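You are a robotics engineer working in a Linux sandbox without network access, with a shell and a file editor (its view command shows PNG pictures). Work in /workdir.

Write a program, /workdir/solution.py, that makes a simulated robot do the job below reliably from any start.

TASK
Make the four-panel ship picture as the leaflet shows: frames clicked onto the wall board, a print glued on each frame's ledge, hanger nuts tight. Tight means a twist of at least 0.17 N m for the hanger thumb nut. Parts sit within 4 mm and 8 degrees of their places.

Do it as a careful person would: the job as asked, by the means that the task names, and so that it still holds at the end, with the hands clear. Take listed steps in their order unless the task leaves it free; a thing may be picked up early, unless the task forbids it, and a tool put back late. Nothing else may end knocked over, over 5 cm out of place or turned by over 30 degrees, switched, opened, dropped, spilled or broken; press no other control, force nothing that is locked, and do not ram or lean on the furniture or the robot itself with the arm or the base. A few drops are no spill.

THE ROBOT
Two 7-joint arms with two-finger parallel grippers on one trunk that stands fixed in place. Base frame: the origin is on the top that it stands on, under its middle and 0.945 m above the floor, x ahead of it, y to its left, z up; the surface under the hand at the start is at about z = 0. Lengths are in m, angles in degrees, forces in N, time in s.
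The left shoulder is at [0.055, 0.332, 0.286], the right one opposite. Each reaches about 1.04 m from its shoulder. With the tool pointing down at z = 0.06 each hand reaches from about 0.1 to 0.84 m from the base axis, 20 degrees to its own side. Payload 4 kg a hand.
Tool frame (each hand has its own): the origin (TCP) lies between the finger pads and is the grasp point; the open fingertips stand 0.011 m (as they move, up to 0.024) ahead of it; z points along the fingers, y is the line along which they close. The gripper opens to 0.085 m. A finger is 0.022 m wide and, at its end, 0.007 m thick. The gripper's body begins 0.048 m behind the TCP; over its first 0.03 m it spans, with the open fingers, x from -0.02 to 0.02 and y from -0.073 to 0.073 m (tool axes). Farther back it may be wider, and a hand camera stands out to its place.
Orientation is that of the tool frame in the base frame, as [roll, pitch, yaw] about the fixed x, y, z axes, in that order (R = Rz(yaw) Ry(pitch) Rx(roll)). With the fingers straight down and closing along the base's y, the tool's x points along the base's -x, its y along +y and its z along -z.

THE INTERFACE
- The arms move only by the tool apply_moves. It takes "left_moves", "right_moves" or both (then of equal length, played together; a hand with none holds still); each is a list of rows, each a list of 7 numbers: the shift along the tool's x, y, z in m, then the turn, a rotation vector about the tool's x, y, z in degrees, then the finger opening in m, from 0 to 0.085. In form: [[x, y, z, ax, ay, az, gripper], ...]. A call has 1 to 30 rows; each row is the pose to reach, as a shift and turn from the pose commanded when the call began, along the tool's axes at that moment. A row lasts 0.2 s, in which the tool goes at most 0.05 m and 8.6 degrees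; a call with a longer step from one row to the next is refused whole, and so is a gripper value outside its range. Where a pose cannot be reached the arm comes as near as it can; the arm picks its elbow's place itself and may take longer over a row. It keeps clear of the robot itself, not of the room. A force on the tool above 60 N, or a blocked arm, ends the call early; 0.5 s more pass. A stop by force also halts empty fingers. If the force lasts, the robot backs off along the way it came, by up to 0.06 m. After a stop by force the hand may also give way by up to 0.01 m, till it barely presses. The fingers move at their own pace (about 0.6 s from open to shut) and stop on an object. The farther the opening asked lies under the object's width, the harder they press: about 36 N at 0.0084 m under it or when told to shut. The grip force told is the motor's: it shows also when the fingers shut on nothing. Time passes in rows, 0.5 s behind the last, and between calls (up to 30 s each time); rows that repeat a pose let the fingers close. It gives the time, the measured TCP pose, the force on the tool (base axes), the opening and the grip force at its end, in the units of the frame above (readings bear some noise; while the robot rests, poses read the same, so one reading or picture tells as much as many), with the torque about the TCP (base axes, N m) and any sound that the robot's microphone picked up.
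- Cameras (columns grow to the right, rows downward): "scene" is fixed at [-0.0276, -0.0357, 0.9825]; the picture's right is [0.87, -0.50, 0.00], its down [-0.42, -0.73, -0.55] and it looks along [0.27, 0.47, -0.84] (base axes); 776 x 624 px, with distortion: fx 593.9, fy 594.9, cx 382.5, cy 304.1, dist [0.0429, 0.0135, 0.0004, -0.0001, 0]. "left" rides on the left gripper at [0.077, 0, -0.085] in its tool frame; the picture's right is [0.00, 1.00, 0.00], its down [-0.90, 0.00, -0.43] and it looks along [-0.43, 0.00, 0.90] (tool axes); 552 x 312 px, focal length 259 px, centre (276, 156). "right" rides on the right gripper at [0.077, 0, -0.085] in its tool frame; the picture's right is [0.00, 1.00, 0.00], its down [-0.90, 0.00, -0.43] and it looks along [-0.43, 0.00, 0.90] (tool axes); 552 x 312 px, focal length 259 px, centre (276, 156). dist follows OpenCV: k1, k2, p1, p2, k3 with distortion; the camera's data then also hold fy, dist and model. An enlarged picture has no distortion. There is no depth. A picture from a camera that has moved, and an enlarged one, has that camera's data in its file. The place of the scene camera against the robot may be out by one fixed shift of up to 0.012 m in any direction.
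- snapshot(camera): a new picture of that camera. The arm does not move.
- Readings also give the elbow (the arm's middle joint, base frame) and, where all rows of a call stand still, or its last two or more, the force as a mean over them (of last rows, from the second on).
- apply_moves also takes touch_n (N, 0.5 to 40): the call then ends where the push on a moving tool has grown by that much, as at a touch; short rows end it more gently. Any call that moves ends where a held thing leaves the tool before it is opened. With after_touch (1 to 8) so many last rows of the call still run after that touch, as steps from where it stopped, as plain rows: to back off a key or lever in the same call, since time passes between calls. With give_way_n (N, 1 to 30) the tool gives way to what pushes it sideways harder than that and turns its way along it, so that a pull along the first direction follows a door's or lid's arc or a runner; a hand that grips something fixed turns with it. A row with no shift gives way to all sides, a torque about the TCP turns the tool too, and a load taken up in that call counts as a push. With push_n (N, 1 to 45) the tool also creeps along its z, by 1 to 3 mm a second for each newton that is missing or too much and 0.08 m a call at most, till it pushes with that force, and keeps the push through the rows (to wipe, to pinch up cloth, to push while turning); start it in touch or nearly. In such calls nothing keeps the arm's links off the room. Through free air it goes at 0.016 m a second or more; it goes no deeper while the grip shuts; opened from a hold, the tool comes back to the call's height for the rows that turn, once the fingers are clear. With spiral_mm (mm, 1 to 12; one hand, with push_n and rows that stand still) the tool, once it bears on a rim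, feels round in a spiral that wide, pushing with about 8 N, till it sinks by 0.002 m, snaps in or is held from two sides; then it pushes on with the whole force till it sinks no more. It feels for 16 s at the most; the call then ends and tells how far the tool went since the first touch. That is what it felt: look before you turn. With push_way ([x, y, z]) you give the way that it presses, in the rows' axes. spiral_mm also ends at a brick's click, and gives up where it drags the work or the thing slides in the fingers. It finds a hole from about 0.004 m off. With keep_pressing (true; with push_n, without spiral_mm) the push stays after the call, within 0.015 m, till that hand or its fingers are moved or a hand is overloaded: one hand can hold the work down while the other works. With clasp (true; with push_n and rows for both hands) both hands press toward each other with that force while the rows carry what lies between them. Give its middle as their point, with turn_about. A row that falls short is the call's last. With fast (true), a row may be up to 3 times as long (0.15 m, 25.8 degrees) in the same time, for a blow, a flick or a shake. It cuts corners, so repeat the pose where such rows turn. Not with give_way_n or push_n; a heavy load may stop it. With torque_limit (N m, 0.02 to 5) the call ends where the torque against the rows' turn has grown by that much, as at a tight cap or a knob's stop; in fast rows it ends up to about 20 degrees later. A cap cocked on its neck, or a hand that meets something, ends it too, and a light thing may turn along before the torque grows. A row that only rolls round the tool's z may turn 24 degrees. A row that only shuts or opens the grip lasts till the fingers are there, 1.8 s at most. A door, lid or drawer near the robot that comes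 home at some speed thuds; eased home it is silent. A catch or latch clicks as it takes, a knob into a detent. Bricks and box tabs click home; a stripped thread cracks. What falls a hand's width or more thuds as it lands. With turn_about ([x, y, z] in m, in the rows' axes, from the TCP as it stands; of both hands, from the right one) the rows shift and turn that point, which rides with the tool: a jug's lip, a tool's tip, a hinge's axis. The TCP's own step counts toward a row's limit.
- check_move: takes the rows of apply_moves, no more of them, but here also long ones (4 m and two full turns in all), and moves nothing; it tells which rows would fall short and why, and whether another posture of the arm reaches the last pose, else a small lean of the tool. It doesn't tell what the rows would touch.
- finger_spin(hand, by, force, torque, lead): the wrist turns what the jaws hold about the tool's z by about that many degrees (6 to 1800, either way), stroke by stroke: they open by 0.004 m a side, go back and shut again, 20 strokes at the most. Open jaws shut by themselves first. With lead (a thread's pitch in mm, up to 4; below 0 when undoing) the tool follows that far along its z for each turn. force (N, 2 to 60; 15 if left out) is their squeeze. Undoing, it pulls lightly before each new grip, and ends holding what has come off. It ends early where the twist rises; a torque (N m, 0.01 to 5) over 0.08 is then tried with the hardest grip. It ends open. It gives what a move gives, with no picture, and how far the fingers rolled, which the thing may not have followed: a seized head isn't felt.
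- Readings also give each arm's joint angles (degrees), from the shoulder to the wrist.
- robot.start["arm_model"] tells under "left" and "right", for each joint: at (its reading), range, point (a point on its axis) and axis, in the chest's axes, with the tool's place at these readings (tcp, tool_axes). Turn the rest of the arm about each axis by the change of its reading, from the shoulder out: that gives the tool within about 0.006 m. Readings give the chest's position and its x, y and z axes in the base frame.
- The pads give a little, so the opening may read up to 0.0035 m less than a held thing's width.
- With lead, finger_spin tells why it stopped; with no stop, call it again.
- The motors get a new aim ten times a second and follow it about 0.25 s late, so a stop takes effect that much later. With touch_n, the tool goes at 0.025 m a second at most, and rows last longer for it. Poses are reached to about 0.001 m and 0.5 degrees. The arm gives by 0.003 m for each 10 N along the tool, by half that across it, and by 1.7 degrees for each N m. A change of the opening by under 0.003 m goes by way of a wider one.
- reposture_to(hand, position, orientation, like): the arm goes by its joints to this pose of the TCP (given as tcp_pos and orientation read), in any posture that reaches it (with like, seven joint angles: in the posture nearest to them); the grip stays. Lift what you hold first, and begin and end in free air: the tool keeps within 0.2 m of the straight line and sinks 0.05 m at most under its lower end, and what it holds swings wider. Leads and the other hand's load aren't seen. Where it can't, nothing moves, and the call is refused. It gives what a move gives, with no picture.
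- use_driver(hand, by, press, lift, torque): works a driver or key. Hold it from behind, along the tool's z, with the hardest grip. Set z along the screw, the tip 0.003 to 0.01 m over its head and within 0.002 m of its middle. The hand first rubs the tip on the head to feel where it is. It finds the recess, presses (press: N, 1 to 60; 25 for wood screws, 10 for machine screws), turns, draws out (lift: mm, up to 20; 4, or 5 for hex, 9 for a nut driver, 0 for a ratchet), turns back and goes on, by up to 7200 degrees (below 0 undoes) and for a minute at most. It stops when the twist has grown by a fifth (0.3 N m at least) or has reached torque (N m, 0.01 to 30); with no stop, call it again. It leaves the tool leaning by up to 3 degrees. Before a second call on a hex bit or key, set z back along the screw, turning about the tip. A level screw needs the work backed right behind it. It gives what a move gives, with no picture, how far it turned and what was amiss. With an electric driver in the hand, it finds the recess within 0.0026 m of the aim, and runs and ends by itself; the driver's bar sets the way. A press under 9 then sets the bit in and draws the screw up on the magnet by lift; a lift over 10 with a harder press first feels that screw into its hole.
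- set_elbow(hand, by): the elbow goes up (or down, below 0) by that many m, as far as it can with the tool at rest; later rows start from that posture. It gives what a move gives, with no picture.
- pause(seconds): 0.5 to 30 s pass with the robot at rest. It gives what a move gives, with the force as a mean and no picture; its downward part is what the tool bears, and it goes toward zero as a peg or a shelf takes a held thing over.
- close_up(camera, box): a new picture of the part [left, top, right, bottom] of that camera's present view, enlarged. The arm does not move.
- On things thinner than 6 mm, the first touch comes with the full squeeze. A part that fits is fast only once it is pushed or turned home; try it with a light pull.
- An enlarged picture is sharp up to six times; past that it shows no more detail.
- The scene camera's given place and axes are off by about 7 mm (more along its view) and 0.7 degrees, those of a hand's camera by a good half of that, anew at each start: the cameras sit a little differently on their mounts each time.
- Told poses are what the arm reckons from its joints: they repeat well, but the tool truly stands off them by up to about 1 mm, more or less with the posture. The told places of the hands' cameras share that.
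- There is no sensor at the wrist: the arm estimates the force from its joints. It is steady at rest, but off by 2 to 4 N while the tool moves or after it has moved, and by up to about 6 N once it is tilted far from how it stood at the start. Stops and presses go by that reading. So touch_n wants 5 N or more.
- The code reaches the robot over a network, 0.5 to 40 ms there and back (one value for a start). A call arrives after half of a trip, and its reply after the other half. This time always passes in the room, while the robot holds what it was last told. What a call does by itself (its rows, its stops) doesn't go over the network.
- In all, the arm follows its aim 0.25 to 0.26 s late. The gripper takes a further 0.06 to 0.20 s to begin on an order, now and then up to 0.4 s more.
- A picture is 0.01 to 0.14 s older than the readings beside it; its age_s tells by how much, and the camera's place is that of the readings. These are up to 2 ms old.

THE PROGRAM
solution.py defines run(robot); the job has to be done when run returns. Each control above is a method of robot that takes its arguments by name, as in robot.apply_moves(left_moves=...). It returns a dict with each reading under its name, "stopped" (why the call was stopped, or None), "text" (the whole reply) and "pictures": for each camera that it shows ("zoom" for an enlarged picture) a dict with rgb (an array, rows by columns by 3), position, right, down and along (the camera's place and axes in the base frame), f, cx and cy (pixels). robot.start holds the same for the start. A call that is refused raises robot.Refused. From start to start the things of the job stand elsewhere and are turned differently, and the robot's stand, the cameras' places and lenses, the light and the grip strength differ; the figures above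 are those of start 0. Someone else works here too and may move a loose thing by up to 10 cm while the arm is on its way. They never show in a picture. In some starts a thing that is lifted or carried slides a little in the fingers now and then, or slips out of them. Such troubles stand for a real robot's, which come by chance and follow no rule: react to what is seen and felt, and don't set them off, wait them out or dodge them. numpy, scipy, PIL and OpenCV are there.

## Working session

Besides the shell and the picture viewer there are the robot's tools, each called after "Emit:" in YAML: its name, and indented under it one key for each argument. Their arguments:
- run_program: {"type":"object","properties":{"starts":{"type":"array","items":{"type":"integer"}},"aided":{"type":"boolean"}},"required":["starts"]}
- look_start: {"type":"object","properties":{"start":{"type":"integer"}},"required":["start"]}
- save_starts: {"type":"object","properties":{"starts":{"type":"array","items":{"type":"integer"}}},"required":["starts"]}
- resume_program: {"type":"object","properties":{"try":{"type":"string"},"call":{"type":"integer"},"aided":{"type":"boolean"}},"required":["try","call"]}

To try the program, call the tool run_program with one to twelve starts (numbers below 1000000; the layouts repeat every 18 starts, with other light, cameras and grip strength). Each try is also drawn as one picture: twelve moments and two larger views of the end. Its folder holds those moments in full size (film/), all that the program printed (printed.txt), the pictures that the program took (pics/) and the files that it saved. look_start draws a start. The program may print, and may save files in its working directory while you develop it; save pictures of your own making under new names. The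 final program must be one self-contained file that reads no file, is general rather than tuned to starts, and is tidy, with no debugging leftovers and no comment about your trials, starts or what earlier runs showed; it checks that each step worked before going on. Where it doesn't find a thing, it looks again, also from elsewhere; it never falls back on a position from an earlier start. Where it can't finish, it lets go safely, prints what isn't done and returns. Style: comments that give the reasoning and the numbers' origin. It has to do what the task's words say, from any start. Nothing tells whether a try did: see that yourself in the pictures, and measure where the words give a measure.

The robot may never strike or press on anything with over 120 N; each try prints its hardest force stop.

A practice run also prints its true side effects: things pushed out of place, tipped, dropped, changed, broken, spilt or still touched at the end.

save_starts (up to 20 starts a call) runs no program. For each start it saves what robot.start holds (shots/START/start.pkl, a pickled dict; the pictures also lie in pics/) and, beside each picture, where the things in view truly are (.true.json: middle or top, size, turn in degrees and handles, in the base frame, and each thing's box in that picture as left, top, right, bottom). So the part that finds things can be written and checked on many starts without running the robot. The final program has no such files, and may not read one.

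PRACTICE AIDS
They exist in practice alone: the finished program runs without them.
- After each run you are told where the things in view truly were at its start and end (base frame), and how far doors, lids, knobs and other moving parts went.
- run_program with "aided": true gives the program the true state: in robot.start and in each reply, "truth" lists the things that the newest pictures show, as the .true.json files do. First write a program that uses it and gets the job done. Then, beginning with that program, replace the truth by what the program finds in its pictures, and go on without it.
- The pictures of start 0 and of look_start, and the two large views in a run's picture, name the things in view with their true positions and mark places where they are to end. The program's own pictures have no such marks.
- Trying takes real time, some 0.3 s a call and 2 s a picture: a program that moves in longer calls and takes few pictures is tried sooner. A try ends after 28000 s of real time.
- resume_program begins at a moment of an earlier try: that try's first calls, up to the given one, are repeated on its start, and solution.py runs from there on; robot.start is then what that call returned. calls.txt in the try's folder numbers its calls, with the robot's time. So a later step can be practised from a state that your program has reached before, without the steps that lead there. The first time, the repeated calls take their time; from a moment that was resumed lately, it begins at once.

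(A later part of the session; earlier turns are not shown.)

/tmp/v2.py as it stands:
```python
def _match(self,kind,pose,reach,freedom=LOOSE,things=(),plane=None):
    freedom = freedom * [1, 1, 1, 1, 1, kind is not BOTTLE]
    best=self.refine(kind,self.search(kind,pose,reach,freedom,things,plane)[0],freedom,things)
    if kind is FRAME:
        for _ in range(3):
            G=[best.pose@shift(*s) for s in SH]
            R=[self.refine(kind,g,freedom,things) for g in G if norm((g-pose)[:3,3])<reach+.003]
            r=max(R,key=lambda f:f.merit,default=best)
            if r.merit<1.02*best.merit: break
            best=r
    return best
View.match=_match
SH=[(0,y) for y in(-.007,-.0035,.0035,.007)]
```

View /workdir/v/m1.png

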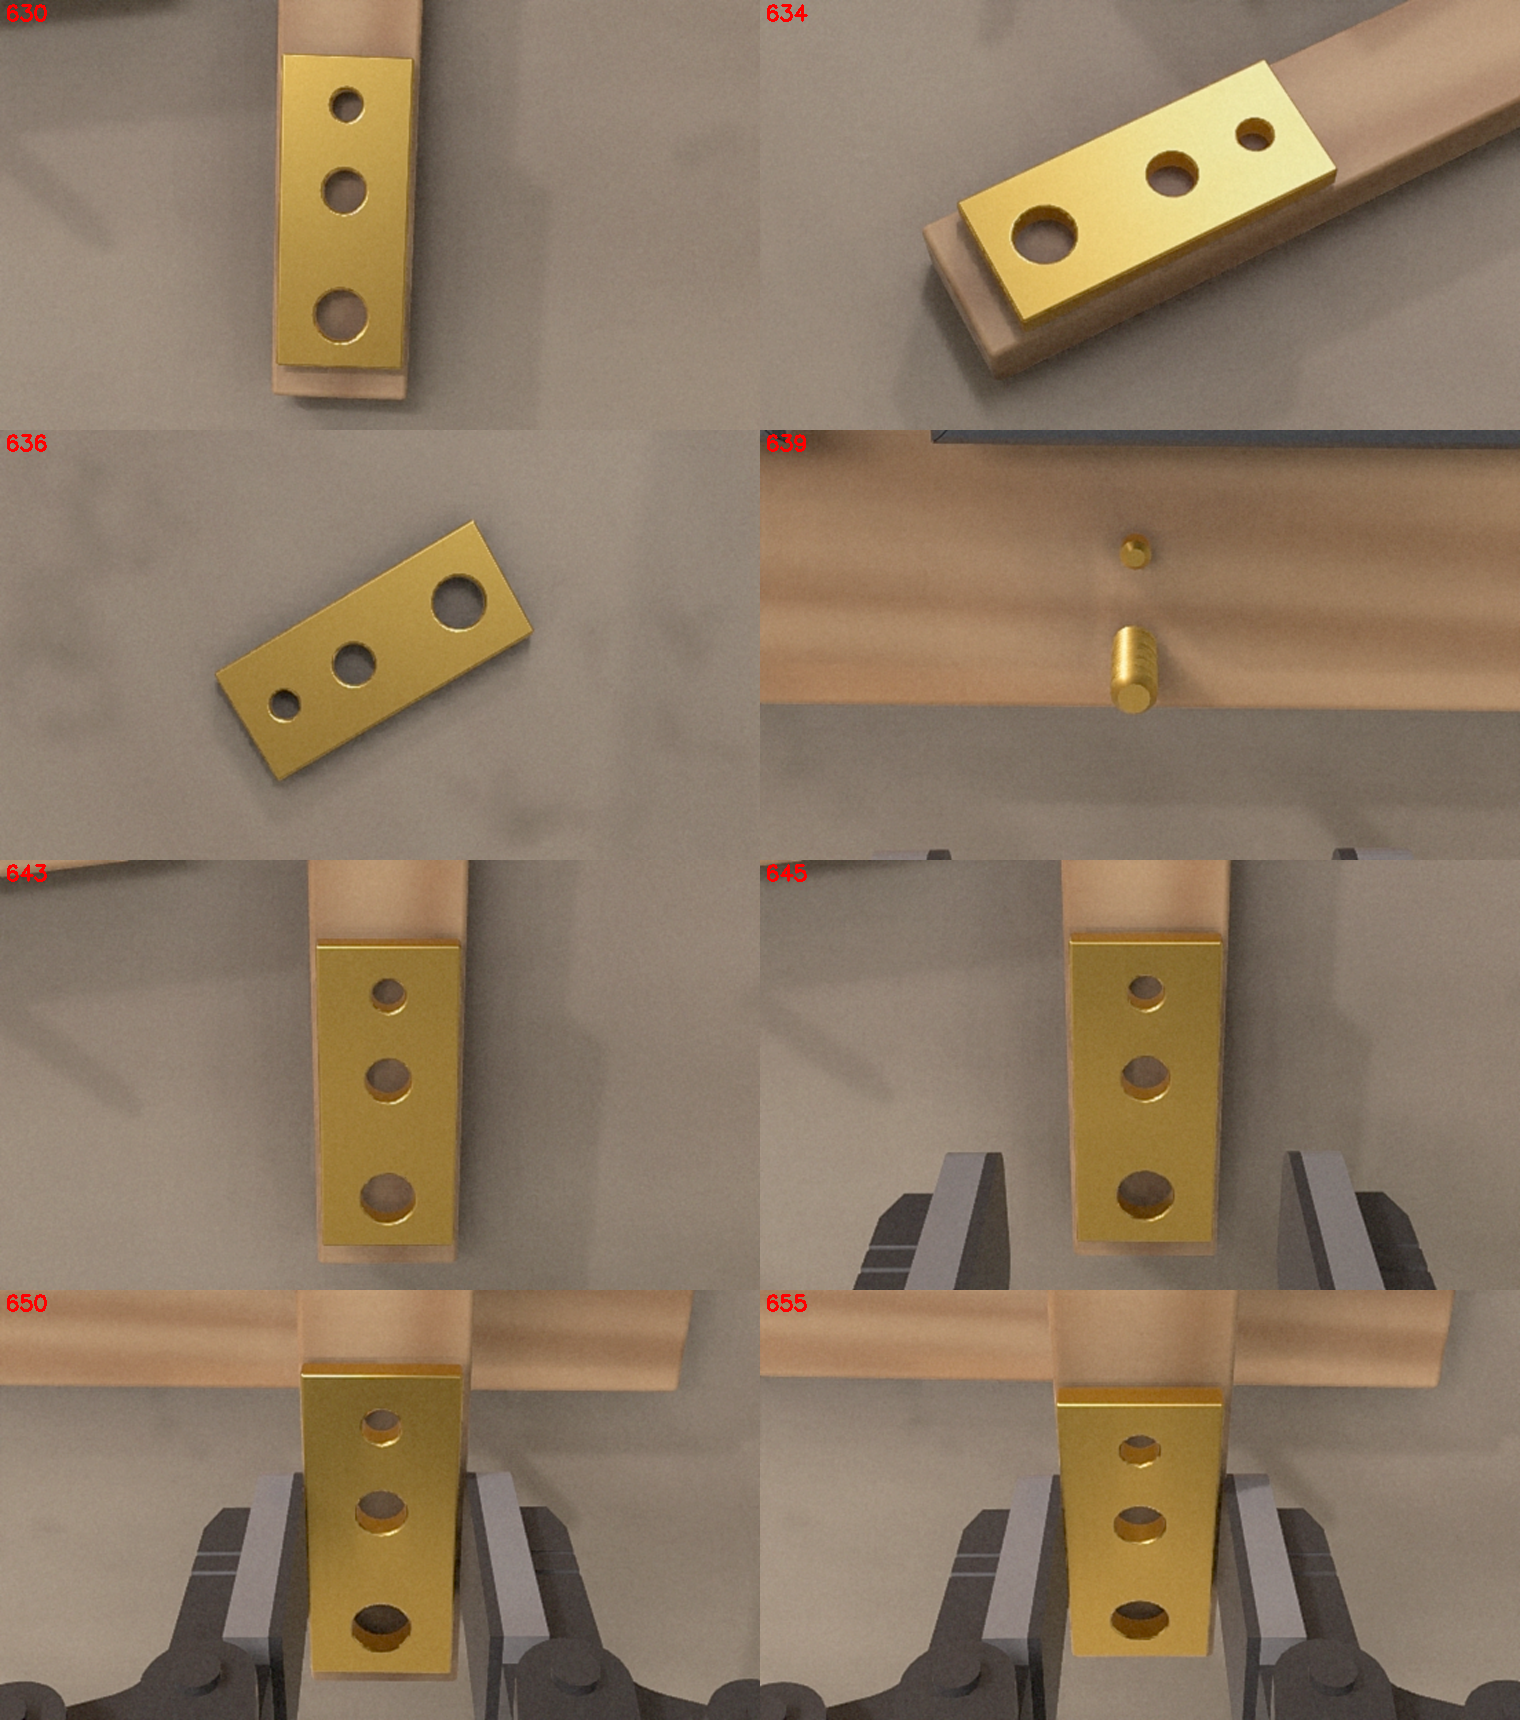

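View /workdir/v/m.png

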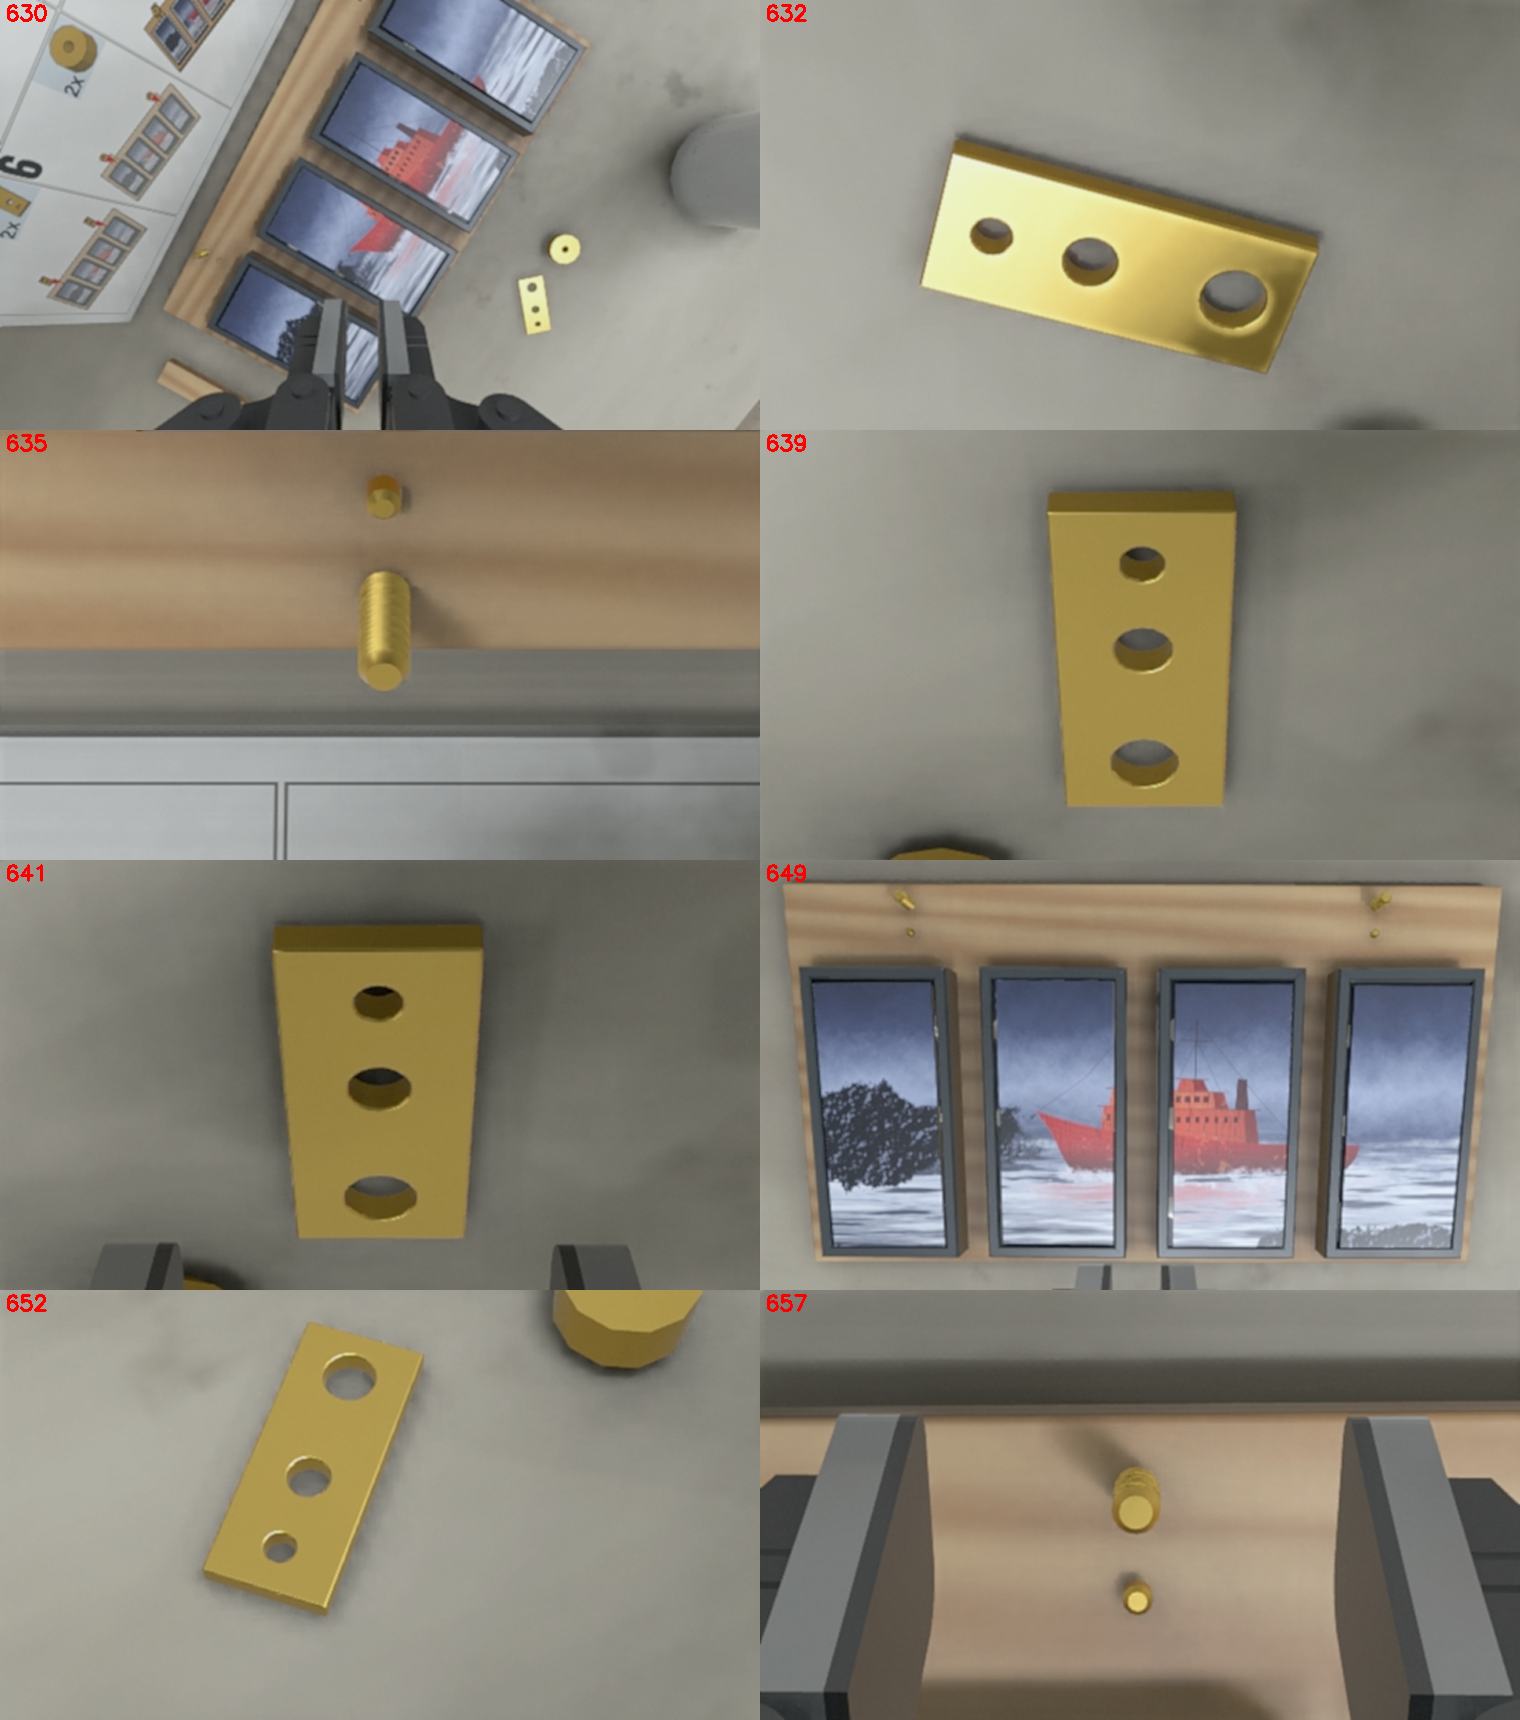

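```bash
cd /workdir && cmp solution.py final/v2.py && wc -l src/*.py && cat src/60_move.py
```

```text
   100 src/10_head.py
   188 src/15_parts.py
   189 src/20_kin.py
   256 src/30_arm.py
   307 src/40_vision.py
   310 src/50_scout.py
   238 src/60_move.py
   611 src/70_job.py
  2199 total


# ---------------------------------------------------------------- taking things and putting them down

# width is the thing's, wide the opening before, shut the one asked for: the pads press with 4 N for each
# mm of the difference. poses are the tool's choices in the thing's frame. Only a final grip can mount it.
Grip = namedtuple("Grip", "width wide shut poses costs final")
Plan = namedtuple("Plan", "cost arm grip pose joints", defaults=(np.inf, None, None, None, None))
TILT_COST = 0.02  # for each degree squared; a plain move across the bench costs about 10
REGRIP_COST = 25
COMPASS = turn("z", range(360))[:, :3, 0]


def pinch(kind, widths, tips, bearings, spots, most_tilt, final=True, cost=0):
    """Grips from above, with the fingertips that high over the thing's underside.

    Close to the arm's foot and far from it the hand has to tilt about the line that it closes along.
    Then the lower corners of its 22 mm wide fingertips take that height, and move toward the spot.
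    """
    poses, costs = [], []
    for bearing, spot, tilt in itertools.product(bearings, spots, range(-most_tilt, most_tilt + 1, 12)):
        lean = np.sin(np.radians(tilt))
        poses.append(shift(0, spot, tips - kind.size[2] / 2) @ turn("z", bearing)
                     @ shift(-0.016 * lean, 0, 0.011 * abs(lean)) @ turn("y", tilt)
                     @ shift(z=tip_ahead(widths[0])) @ DOWN)
        costs.append(cost + TILT_COST * tilt ** 2 + 200 * abs(spot) * final)
    return Grip(*widths, np.array(poses), np.array(costs), final)


def round_about(widths, ways, short, cost):
    """Grips on a round thing that has fallen over, from all round its axis, stopping that far short of it.

    A way is the hand's angle to that axis, and its roll.
    """
    poses = np.concatenate([SPINS @ turn("y", angle) @ flat(0, 0, short, roll) @ DOWN for angle, roll in ways])
    return Grip(*widths, poses, np.full(len(poses), cost), False)


def from_below(grip):
    """The same grips for a thing that lies upside down."""
    return grip._replace(poses=DOWN @ grip.poses, final=False)


ACROSS, ALONG = (90, 270), (0, 180)
SIDE = shift(z=-0.0025) @ turn("y", 60) @ DOWN  # the bottle's body, with the wrist well over the bench
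SPINS = turn("z", range(0, 360, 15))
NUT_GRIP = pinch(NUT, (0.024, 0.038, 0.0), 0.003, range(15, 360, 30), (0,), 48)
GRIPS = {
    # Frames take the hardest grip, which clicks them home; a far one is first drawn near by an end wall.
    FRAME: [pinch(FRAME, (0.073, 0.082, 0.0), 0.011, ACROSS, (0, 0.02, -0.02), 36),
            pinch(FRAME, (0.014, 0.04, 0.0), 0.004, ALONG, (0.067, -0.067), 24, False)],
    # Prints and hangers are thin: the fingertips go nearly to their undersides, or past them on the print rest.
    PRINT: [pinch(PRINT, (0.058, 0.07, 0.054), -0.007, ACROSS, (0, 0.025, -0.025), 24),
            pinch(PRINT, (0.058, 0.07, 0.054), 0.0004, ACROSS, (0, 0.025, -0.025), 36, cost=15)],
    HANGER: [pinch(HANGER, (0.022, 0.036, 0.0), 0.0004, ACROSS, (0, 0.01, -0.01), 48),
             pinch(HANGER, (0.052, 0.066, 0.046), 0.0004, ALONG, (0,), 48, False)],
    # A nut on edge is taken by its rim, or else by its faces.
    NUT: [NUT_GRIP, from_below(NUT_GRIP),
          round_about((0.024, 0.038, 0.0), itertools.product((50, 70, 90, 110, 130), (0, 180)), 0.018, 50),
          round_about((0.014, 0.03, 0.0), ((90, 90), (90, 270)), 0.018, 60)],
    # Where the bottle lies, the fingers cannot reach as far round it, and the camera may have to face its foot.
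    # Where it has rolled against something, they just reach past its widest part.
    BOTTLE: [Grip(0.038, 0.07, 0.0325, SPINS @ SIDE, np.zeros(len(SPINS)), True),
             round_about((0.038, 0.06, 0.0325), ((60, 0), (45, 0), (75, 0), (75, 180)), 0.01, 15),
             round_about((0.038, 0.045, 0.0325), itertools.product((75, 90, 105), (0, 180)), 0.016, 60)],
    PRINT_BACK: [pinch(PRINT, (0.058, 0.07, 0.054), 0.0004, ACROSS, (0.045, -0.045), 48)],
}


class Mover:
    """Takes things up, carries them and puts them down, with whichever arm does it best."""

    def __init__(self, robot):
        self.room = Room()
        self.arms = [Arm(robot, side, self.room) for side in ("left", "right")]
        self.scout = Scout(self.room)
        self.fitted = {}  # the parts that are on the board, and their poses in its frame
        self.origins = {}  # for each kind, where a thing of it was first taken up

    def choose(self, kind, near, name=None):
        """The loose thing of that kind and name that lies nearest to a pose."""
        def loose(things, name=None):
            return [t for t in things if t.kind.name == kind.name and t not in self.fitted and name in (None, t.name)]

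        lost = loose(self.scout.lost, name)
        for thing in loose(self.room.things):
            if thing.doubtful:
                self.scout.seek(thing)
        for thing in lost or [Thing(kind, shift(*near[:2, 3], kind.size[2] / 2))]:
            if not loose(self.room.things, name):
                self.scout.seek(thing)
        if not loose(self.room.things, name):
            for thing in loose(self.room.things):  # it may go by a wrong name: all are looked at afresh
                thing.doubtful, thing.marks, thing.motifs = True, [], Counter()
            raise Trouble("the %s is not to be found" % (name or kind.name))
        return min(loose(self.room.things, name), key=lambda t: gap(t.pose, near))

    def landings(self, arm, thing, grip, pose, targets):
        """Costs, and joints over each target, for a thing that is held with the tool at that pose in its frame."""
        tools = np.asarray(targets) @ pose
        skip = self.room.under(thing, targets[0]) + list(self.fitted) + [arm.other]
        return arm.postures(np.stack([LIFT @ tools, tools, tools @ BACK], 1), grip.wide, skip=skip)

    def plan(self, thing, pose, targets, final=True, arms=None):
        """The cheapest way to take the thing from that pose to one of the targets."""
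        options, best = [], Plan()
        for arm, grip in itertools.product(arms or self.arms, GRIPS[thing.kind]):
            if grip.final or not final:
                tools, under = pose @ grip.poses, self.room.under(thing, pose)
                costs, joints = arm.postures(np.stack([tools @ BACK, tools, LIFT @ tools], 1), grip.wide,
                                             skip=under + [arm.other])
                costs += grip.costs + arm.other.cost_of_parking
                tips = fingertips(tools, grip.wide, grip.width)
                room = [tips[..., 2]] + [to_box(tips, t.pose, t.size) for t in under if t is not thing]
                costs[np.min(room, (0, 2)) < -0.0015] = np.inf
                for snag in thing.snags:
                    costs += 40 * ramp(norm(tips[:, :, None] - snag).min(2).mean(1), 0.02, 0)
                options += [Plan(cost, arm, grip, *rest) for cost, *rest in zip(costs, grip.poses, joints)]
        for option in sorted(options, key=lambda option: option.cost):
            if option.cost >= best.cost:
                break
            cost = option.cost + self.landings(option.arm, thing, option.grip, option.pose, targets)[0].min()
            best = option._replace(cost=cost) if cost < best.cost else best
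        return best

    def room_round(self, thing, poses):
        """How far the thing would be from each of the others (rows) at those poses (columns), seen from above.

        That is the widest gap between the two along any level direction; below 0 they overlap.
        """
        def front(pose, size, ways):
            return pose[..., :3, 3] @ ways.T + np.abs(ways @ pose[..., :3, :3]) @ size / 2

        own = front(poses, thing.size, COMPASS)
        others = [-(own + front(t.pose, t.size, -COMPASS)).min(1) for t in self.room.things if t is not thing]
        corners = np.array([carry(pose, CORNERS * thing.size / 2) for pose in poses])
        return np.array(others + [self.room.distance(corners, [thing]).min(1)])

    def spots(self, thing, *near):
        """Free places on the bench, each with the poses that the thing can have there; nearest first.

        They lie among the job's things, since nothing is known of the bench beyond them.
        """
        hull = cv2.convexHull(np.float32([pose[:2, 3] for pose in self.scout.extent]))
        turns = turn("z", range(0, max(thing.kind.period, 30), 30))
        places = [shift(x, self.scout.middle + y, thing.size[2] / 2)
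                  for x in np.arange(0, 0.6, 0.02) for y in np.arange(-0.6, 0.6, 0.02)]
        spots = []
        for place in sorted(places, key=lambda place: sum(gap(place, pose) for pose in near)):
            # A hand points straight down from 0.24 to 0.73 from its arm's foot.
            reach = min(gap(place, shift(*arm.chain.foot)) for arm in self.arms)
            if (0.26 < reach < 0.68 and cv2.pointPolygonTest(hull, tuple(place[:2, 3]), False) > 0
                    and all(gap(place, spot[0]) > 0.08 for spot in spots) and len(spots) < 10):
                free = self.room_round(thing, place @ turns).min(0)
                if free.max() > 0.025:
                    spots.append(place @ turns[free > 0.02])
        return spots

    def reach_for(self, thing, plan):
        """Brings the open fingers round the thing as planned, after two looks on the way down."""
        arm, matches = plan.arm, []
        if not np.isfinite(plan.cost):
            raise OutOfReach(thing)
        thing.doubtful = True
        arm.other.park()
        arm.grip(plan.grip.wide)
        arm.travel(plan.joints)
        for back, reach in ((BACK, 0.01), (shift(z=-0.03), 0.002))[:1 if thing.kind is BOTTLE else 2]:
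            arm.line(thing.pose @ plan.pose @ back)
            view = arm.picture(thing.kind, thing.pose)
            found, pose, share, _ = view.locate(thing, thing.pose, reach, RESTING, self.room.over(thing, thing.pose))
            if share < SURE or gap(pose, thing.pose) > 0.015:
                raise Trouble("the %s is not where it was" % thing.name)
            matches += found
            thing.pose = Scout.settle(thing, matches, adjust(matches, pose, LOOSE))
            thing.learn(view)
        if arm.creep(thing.pose @ plan.pose) > 0.002:
            thing.snags.append(fingertips(thing.pose @ plan.pose, plan.grip.wide, plan.grip.width))
            raise Trouble("the fingers met something by the %s" % thing.name)

    def pick(self, thing, plan):
        arm, grip = plan.arm, plan.grip
        self.reach_for(thing, plan)
        arm.grip(grip.shut)
        if not arm.holds(grip):
            raise Trouble("the %s is not between the fingers" % thing.name)
        self.room.things.remove(thing)
        self.origins.setdefault(thing.kind, thing.pose)
        arm.held, arm.hold, thing.pose, thing.snags = thing, grip, inverse(arm.pose) @ thing.pose, []
        thing.pose[1, 3] = inverse(plan.pose)[1, 3]  # the fingers centre it
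        arm.lift()
        return arm

    def carry_to(self, arm, targets):
        """Takes the held thing over the handiest of the targets; gives the number of that one."""
        costs, joints = self.landings(arm, arm.held, arm.hold, inverse(arm.held.pose), targets)
        if not np.isfinite(costs.min()):
            raise Trouble("the %s cannot be brought to its place in this grip" % arm.held.name)
        arm.travel(joints[costs.argmin()])
        return costs.argmin()

    def release(self, arm, opening):
        thing, arm.held = arm.held, None
        thing.pose = arm.pose @ thing.pose
        self.room.things.append(thing)
        arm.grip(opening)

    def set_down(self, arm, targets):
        """Puts the held thing down at the handiest of the targets; gives the number of that one."""
        thing, chosen = arm.held, self.carry_to(arm, targets)
        arm.creep(shift(z=-0.02) @ targets[chosen] @ inverse(thing.pose))
        self.release(arm, arm.hold.wide)
        thing.pose, thing.doubtful = targets[chosen], False
        arm.back_off()
        return chosen

    def put_aside(self, arm):
        spots = self.spots(arm.held, arm.pose, shift(*arm.chain.foot))
        if not spots:
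            raise Trouble("there is no room for the %s" % arm.held.name)
        thing = arm.held
        self.set_down(arm, np.concatenate(spots))
        thing.doubtful = True  # it may have turned in the fingers

    def make_ready(self, thing, targets):
        """The plan that brings the thing to a target. It is first moved to a free spot, if that is handier."""
        plan = self.plan(thing, thing.pose, targets)
        for spot in self.spots(thing, thing.pose, targets[0]) if plan.cost > 2 * REGRIP_COST else ():
            onward = np.array([self.plan(thing, pose, targets).cost for pose in spot])
            spot = spot[onward < min(onward.min() + 10, REGRIP_COST * 2)]
            first = self.plan(thing, thing.pose, spot, False) if len(spot) else Plan()
            if first.cost + onward.min() < plan.cost:
                self.set_down(self.pick(thing, first), spot)
                plan = self.plan(thing, thing.pose, targets)
                break
        if not np.isfinite(plan.cost):
            raise OutOfReach(thing)
        return plan
```

```bash
cd /workdir && cat src/70_job.py | head -330
```

```text
# ---------------------------------------------------------------- the job

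TRIES = 10  # for each step
# How a part goes on the board: its y there, the height of its middle and its choice of turns; the height of what
# then lies under the fingers; from how far above the part is pushed home, and how hard; after how many offers the
# hand feels round for the place; how far off the part may look in the end.
Seat = namedtuple("Seat", "y height turns floor clear force patience slack")
SEATS = {
    # The clips give way at about 10 N.
    FRAME: Seat(SLOT_Y, 0.025, (0, 180), 0.014, 0.012, 18, 0, 0),
    # The fingers come down on the frame's rim; from there the print sinks to the ledge.
    PRINT: Seat(SLOT_Y, 0.0338, (0,), 0.036, 0.008, 6, np.inf, 0.008),
    # The middle hole, 4 mm off the hanger's middle, goes over the stud, the small one over the pin.
    # Dragged over the stud's tip, the thin plate may roll in the fingers.
    HANGER: Seat(STUD_Y + 0.004, 0.016, (0,), 0.014, 0.022, 6, 5, 0.0045),
    # The nut slides over the stud's tip till it meets the thread, 6 mm above the hanger.
    NUT: Seat(STUD_Y, 0.031, range(0, 360, 30), 0.018, 0.012, 6, 0, 0.0045),
}
# Where a part does not go home, it is offered again this far off: its chamfers catch within 1.5 mm.
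NUDGES = 0.0014 * np.array([[0, 0], [0, 1], [0, -1], [1, 0], [-1, 0], [0, 0]])
# The bottle is taken by its side, and glue comes out with the nozzle down; a second hand takes it by the foot.
FOOT_GRIP = Grip(0.038, 0.06, 0.0325, shift(z=-0.0505) @ turn("z", (90, -90)), np.zeros(2), True)
SIDE_GRIP = GRIPS[BOTTLE][0]._replace(poses=SIDE[None])
NOZZLE = 0.113  # ahead of the TCP in the foot grip
DABS = list(itertools.product((-0.0265, 0.0265), (-0.045, 0, 0.045)))  # on a frame's long ledges
OPEN_TIME = 265  # s: the glue skins over in just under five minutes, and then holds nothing
LAYING_TIME = 50  # s: to fetch a print and let it go over its frame
NUT_TURNS = 6  # the thread's pitch is 1 mm


def on_board(x, y, height):
    """Pose in the board's frame; height counts from the bench."""
    return shift(x, y, height - BOARD.size[2] / 2)


def into(frame, lies):
    """The level move that takes a print from where it lies to the middle of a frame."""
    yaw = yaw_of(lies) + wrap(yaw_of(frame) - yaw_of(lies), 180)
    return flat(*frame[:2, 3], 0, yaw) @ inverse(flat(*lies[:2, 3], 0, yaw_of(lies)))


def framed(slots):
    """The board with frames on it: they hide much of it, but their edges serve as well."""
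    frames = [(rectangle(0.073, 0.148, x, SLOT_Y), 0.0345, 0.014) for x in slots]
    rims = [(rectangle(0.061, 0.136, x, SLOT_Y)[::-1], 0.036, None) for x in slots]
    return Kind(BOARD.name, BOARD.size, 360, wooden, BOARD.loops + frames, rims, faintest=0.025, blur=0.01)


class Job(Mover):
    def __init__(self, robot):
        super().__init__(robot)
        self.scene = robot.start["pictures"]["scene"]
        self.board = None
        self.coats = {x: [] for x in SLOTS}  # the times when each frame was given glue
        self.parts = {}  # (kind, x on the board): the part fitted there

    def steps(self):
        """(what, how, ...) in the leaflet's order."""
        steps = [("look the bench over", self.survey)]
        steps += [("click on frame %d" % (i + 1), self.mount, FRAME, x) for i, x in enumerate(SLOTS)]
        for name, x in zip(PRINTS, SLOTS):
            steps += [("glue on the " + name, self.mount, PRINT, x, name), ("press the " + name, self.press_print, x)]
        steps += [("put on hanger %d" % (i + 1), self.mount, HANGER, x) for i, x in enumerate(STUDS)]
        for i, x in enumerate(STUDS):
            steps += [("put on nut %d" % (i + 1), self.mount, NUT, x), ("tighten nut %d" % (i + 1), self.tighten, x)]
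        return steps

    def attempt(self, what, how, *args):
        barred = None
        for tried in range(TRIES):
            try:
                if tried:
                    self.recover()
                if barred is not None and not self.move_bottle_away():
                    self.draw_out(barred)
                how(*args)
                return True
            except Exception as trouble:  # also a refused call, or a fit that finds nothing to work on
                print("%s: %s" % (what, trouble))
                barred = trouble.thing if isinstance(trouble, OutOfReach) else None
        return False

    def recover(self):
        """Empties both hands and takes them up from the work."""
        for arm in self.arms:
            arm.line(rest=3)
            # Fingers that have lost their load shut on nothing or, down at the work, maybe on a stud.
            low = arm.pose[2, 3] < 0.09
            if arm.held is not None and arm.opening < max(arm.order + 0.002, low * (arm.hold.width - 0.004)):
                thing, arm.held = arm.held, None
                thing.pose, thing.doubtful = arm.pose @ thing.pose, True
                thing.pose = flat(*thing.pose[:2, 3], thing.size[2] / 2, yaw_of(thing.pose))
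                self.room.things.append(thing)
            if arm.held is None and arm.squeeze > 3:
                arm.grip(min(arm.opening + 0.01, OPEN))
            if arm.held is None and low:
                arm.back_off()
        for arm in self.arms:
            if arm.held is not None and arm.held.kind is BOTTLE:
                self.stand_bottle(arm)
            elif arm.held is not None:
                self.put_aside(arm)

    def survey(self):
        self.scout.survey(self.scene)
        self.board = next(thing for thing in self.room.things if thing.kind is BOARD)

    # ------------------------------------------------------------ putting parts on the board

    def see_board(self):
        """Measures the board anew, with an empty hand: each click and each turn shifts it a little."""
        board = self.board
        arm, _ = self.scout.look(board.pose[:3, 3], 0.36)
        view = arm.picture(board.kind, board.pose)
        over = self.room.over(board, board.pose)
        _, pose, share, _ = best_of(view.locate(board, board.pose, reach, SLIDING, over) for reach in (0.003, 0.008))
        if share > CLEAR and board not in self.scout.lost:
            board.pose = pose
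        elif not self.scout.seek(board):
            raise Trouble("the wall board is not to be seen")
        for part, place in self.fitted.items():
            part.pose = board.pose @ place

    def board_from(self, arm):
        """The board's pose as it shows from close by, which shares the arm's error.

        The hand's load hides much, so what is known of the board's place counts a good deal.
        """
        board, over = self.board, self.room.over(self.board, self.board.pose)
        _, pose, share, _ = arm.picture().locate(board, board.pose, 0.001, SLIDING / 10, over)
        return pose if share > CLEAR else board.pose

    def board_by_mark(self, arm, kind, x):
        """The board's pose going by the very thing that a part is to go on, at x along it.

        That thing has its own play. The hand is still empty, and stands where it will bring the part: there
        camera and arm err alike for both.
        """
        stud = Thing(STUD, self.board.pose @ on_board(x, STUD_Y, BOARD.size[2] + STUD.size[2] / 2))
        mark = {FRAME: self.board, PRINT: self.parts.get((FRAME, x)),
                HANGER: stud, NUT: self.parts.get((HANGER, x))}[kind]
        # A frame's many edges only tell its right fit from a shifted one if the camera's error is allowed for.
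        freedom, over = RESTING if kind is PRINT else SLIDING, self.room.over(mark, mark.pose)
        view = arm.picture(mark.kind, mark.pose)
        _, pose, share, _ = view.locate(mark, mark.pose, 0.005 if kind is FRAME else 0.008, freedom, over)
        pose = flat(*pose[:2, 3], mark.pose[2, 3], yaw_of(pose)) if share > 0.45 else mark.pose
        return pose @ inverse(mark.pose) @ self.board.pose

    def see_load(self, arm):
        """Measures how the held part sits.

        A print's picture tells its whole pose. For other parts, height and lean only count if they have clearly slid.
        """
        arm.check_load()
        part = arm.held
        view = arm.picture(part.kind, arm.pose @ part.pose)
        view.load, guess = [], view.tool @ part.pose
        pads = part.pose[[0, 2, 1], :3]  # it slides in the plane of the pads
        near = view.locate(part, guess, 0.003, plane=pads)
        far = view.locate(part, guess, min(0.015, part.kind.radius / 3), plane=pads)
        far = view.locate(part, far.pose, 0.003, plane=pads)
        matches, pose, share, _ = near if near.merit > 0.88 * far.merit else far
        if share < SURE:
            raise Trouble("the %s does not show in the fingers" % part.name)
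        change = inverse(guess) @ pose
        lean, sunk = rotvec_of(change) @ pads[2], change[2, 3]
        lean *= abs(np.radians(lean)) * part.kind.radius > 0.0025
        sunk *= abs(sunk) * part.kind.radius > 0.1 * 0.00125  # 0.1 from the camera, its outline then seems 1.25 mm off
        pose = guess @ nudge(np.r_[change[:2, 3], sunk, lean * pads[2]])
        part.pose = inverse(view.tool) @ adjust(matches, pose, RESTING if part.traceable else SLIDING)

    def offer(self, part, places):
        """Brings a part to one of its places on the board and pushes it down there; gives the arm."""
        seat = SEATS[part.kind]
        plan = self.make_ready(part, self.board.pose @ places)
        costs, joints = self.landings(plan.arm, part, plan.grip, plan.pose, self.board.pose @ places)
        arm, place, hover = plan.arm, places[costs.argmin()], joints[costs.argmin()]
        arm.other.park()
        arm.grip(plan.grip.wide)
        arm.travel(hover)
        board = self.board_by_mark(arm, part.kind, place[0, 3])
        self.pick(part, plan).travel(hover)

        def home():
            """A frame is heard to click. Any other part that is caught stands 4 mm high or more."""
            arm.check_load()
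            return "snap" in arm.text if part.kind is FRAME else arm.pose[2, 3] - tool[2, 3] < 0.0028

        for offers, nudge_by in enumerate(NUDGES):
            self.see_load(arm)
            tool = shift(*nudge_by) @ board @ place @ inverse(part.pose)
            tool[2, 3] += max(seat.floor - fingertips(tool, arm.hold.width)[:, 2].min(), 0)
            arm.creep(shift(z=seat.clear) @ tool)
            arm.check_load()
            if part.kind is not PRINT:
                arm.true_up(shift(z=seat.clear) @ tool)
            arm.creep(shift(z=-seat.clear - 0.006) @ arm.aim, seat.force, GENTLE)
            if not home() and part.kind is not PRINT:  # straight at first: what has caught would drag the board round
                arm.press(seat.force + 2, rest=5)
            if not home() and offers >= seat.patience:
                arm.press(seat.force + 2, rest=5, spiral_mm=3)
            if home():
                if part.kind is PRINT:
                    self.centre(arm, tool)
                return arm
            arm.line(LIFT @ tool)
        raise Trouble("the %s does not go home" % part.name)

    def centre(self, arm, tool):
        """Sets the fingers down on the frame's rim anew till they stand within 0.6 mm of that pose.

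        The glue holds at once, and the arm's friction alone can use up most of a print's 1.5 mm of room.
        """
        goal = tool @ arm.held.pose
        for _ in range(4):
            held = arm.pose @ arm.held.pose
            move = into(goal, held)
            inside = held[2, 3] - PRINT.size[2] / 2 < SEATS[PRINT].floor - 0.002  # it has slid down in the fingers
            if inside or gap(move @ held, held) + PRINT.radius * abs(np.radians(yaw_of(move))) < 0.0006:
                break
            tool = (tool + move @ tool) / 2  # part of a miss is chance
            arm.line(shift(z=0.006) @ tool)
            arm.creep(shift(z=-0.006) @ tool, 6, GENTLE)
            arm.check_load()

    def sits(self, part, place):
        """Whether the part was seen in that place. It may be lower, as a nut is once it has been turned."""
        miss = inverse(self.board.pose @ place) @ part.pose
        return (norm([*miss[:2, 3], max(miss[2, 3], 0)]) < SEATS[part.kind].slack and tilt_of(miss) < 10
                and (part.kind is NUT or abs(yaw_of(miss)) < 8))

    def count_in(self, part, place):
        self.fitted[part], self.parts[part.kind, place[0, 3]] = place, part
        part.pose = self.board.pose @ place
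        if part.kind is FRAME:
            part.kind = MOUNTED_FRAME
            self.board.kind = framed([x for kind, x in self.parts if kind is FRAME])

    def mount(self, kind, x, name=None):
        """Puts a part on the board, at x along it, and looks whether it stays there when it is let go."""
        if (kind, x) in self.parts:
            return
        places = on_board(x, SEATS[kind].y, SEATS[kind].height) @ turn("z", SEATS[kind].turns)
        if kind is PRINT:
            self.standing_bottle(np.inf)
        self.see_board()
        part = self.choose(kind, self.board.pose @ places[0], name)
        if part.kind is PRINT_BACK or kind is NUT and tilt_of(part.pose) > 55:
            self.tip_over(part)
            raise Trouble("the %s had to be turned over" % part.name)
        if not self.sits(part, places[0]):
            if kind is PRINT and self.glue_age(x) > OPEN_TIME - LAYING_TIME:
                self.make_ready(part, self.board.pose @ places)
                self.glue(SLOTS[SLOTS >= x][:2])  # two at a time, as in the leaflet: glue for four would dry
            arm = self.offer(part, places)
            if kind is PRINT and self.glue_age(x) > OPEN_TIME:
                raise Trouble("the glue has dried")
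            # Upside down, a nut looks much the same; but with no collar under it, it sinks 4 mm lower.
            if kind is NUT and (arm.pose @ part.pose)[2, 3] < SEATS[NUT].height - 0.003:
                arm.lift()
                self.put_aside(arm)
                part.pose = part.pose @ DOWN
                self.tip_over(part)
                raise Trouble("the nut was upside down")
            self.release(arm, arm.hold.width + 0.005)  # between two frames there is no room for more
            if kind is FRAME:  # its click has told that it sits
                self.count_in(part, places[0])
                arm.back_off()
                return
            arm.back_off()
            part.pose = self.board.pose @ places[0]
            if not (self.scout.inspect(part) and self.sits(part, places[0])):
                part.doubtful = True
                raise Trouble("the %s does not sit in its place" % part.name)
        self.count_in(part, places[0])

    def tip_over(self, part):
        """Stands a part that lies wrongly aslant on its end, so that it falls the right way.

        That rights a print that lay on its face, and a nut that was on edge. An upturned nut first gets on edge.
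        """
        kind, side, turns = (NUT, np.eye(4), range(0, 360, 30)) if part.kind is NUT else (PRINT, DOWN, (0, 180))
        lean, falls_to = (65, 0) if kind is PRINT else (25, 0) if tilt_of(part.pose) < 135 else (100, 90)
        spots, end = np.concatenate(self.spots(part, part.pose)[:6]), shift(0, *-part.size[1:] / 2)
        places, turns = (spots[:, None] @ turn("z", turns)).reshape(-1, 1, 4, 4), turn("z", turns)
        leaning, fallen = ((places @ end @ turn("x", angle) @ inverse(end) @ turns).reshape(-1, 4, 4)
                           for angle in (lean, falls_to))
        plan = self.plan(part, part.pose, leaning @ side, False)
        if np.isfinite(plan.cost):
            chosen = self.set_down(self.pick(part, plan), leaning @ side)
            part.kind, part.pose = kind, fallen[chosen]
        else:  # no grip serves for that where it is: it first goes to a free spot, as it lies
            raised = shift(z=kind.rise(part.pose) - part.size[2] / 2)
            places = places[:, 0] @ raised @ inverse(level(part.pose)) @ part.pose
            self.set_down(self.pick(part, self.plan(part, part.pose, places, False)), places)
        part.doubtful = True

    def draw_out(self, part):
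        """Fingertips set on a part that is hemmed in draw it to where a hand has the room to take it."""
        if part in self.fitted or part.kind not in (PRINT, PRINT_BACK, HANGER, NUT):
            raise Trouble("no room can be made for the %s" % part.name)
        lies = flat(*part.pose[:2, 3], part.size[2] / 2, yaw_of(part.pose))
        for length, bearing in itertools.product((0.03, 0.06, 0.1, 0.15, 0.2), range(0, 360, 15)):
            ways = np.array([shift(*far * (lies @ turn("z", bearing))[:2, 0]) for far in np.linspace(0, length, 15)])
            free, end = self.room_round(part, ways @ lies), ways[-1] @ lies
            # It may rub along what it touches now, but is to push nothing along, and to stay on the bench.
            if ((free > np.minimum(free[:, :1], 0.006) - 0.003).all() and free[:, -1].min() > 0.015 and end[0, 3] > 0.02
                    and np.isfinite(self.plan(part, end, [end], False).cost)):
                try:
                    arm, _ = self.feel(part, 0.01, way=ways[-1])
                except OutOfReach:
                    continue
                part.pose, part.doubtful = end, True
                arm.press(6, rest=3)
                arm.press(6, ways[-1] @ arm.aim)
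                return arm.lift()
        raise Trouble("the %s is hemmed in all round" % part.name)

    def feel(self, part, opening, y=0.0, way=np.eye(4)):
        """Sets the fingertips on a part's top, at y along it, with room to go on that way.

        Gives the arm, and by how much the top is too high.
        """
        grip = pinch(part.kind, (opening,) * 3, part.size[2], range(0, 360, 30), (y,), 48)
        tools, plans = flat(*part.pose[:2, 3], part.top - part.size[2] / 2, yaw_of(part.pose)) @ grip.poses, []
        for arm in self.arms:
            costs, joints = arm.postures(np.stack([LIFT @ tools, tools, way @ tools], 1), opening,
                                         skip=[part, self.board, *self.fitted, arm.other])
```

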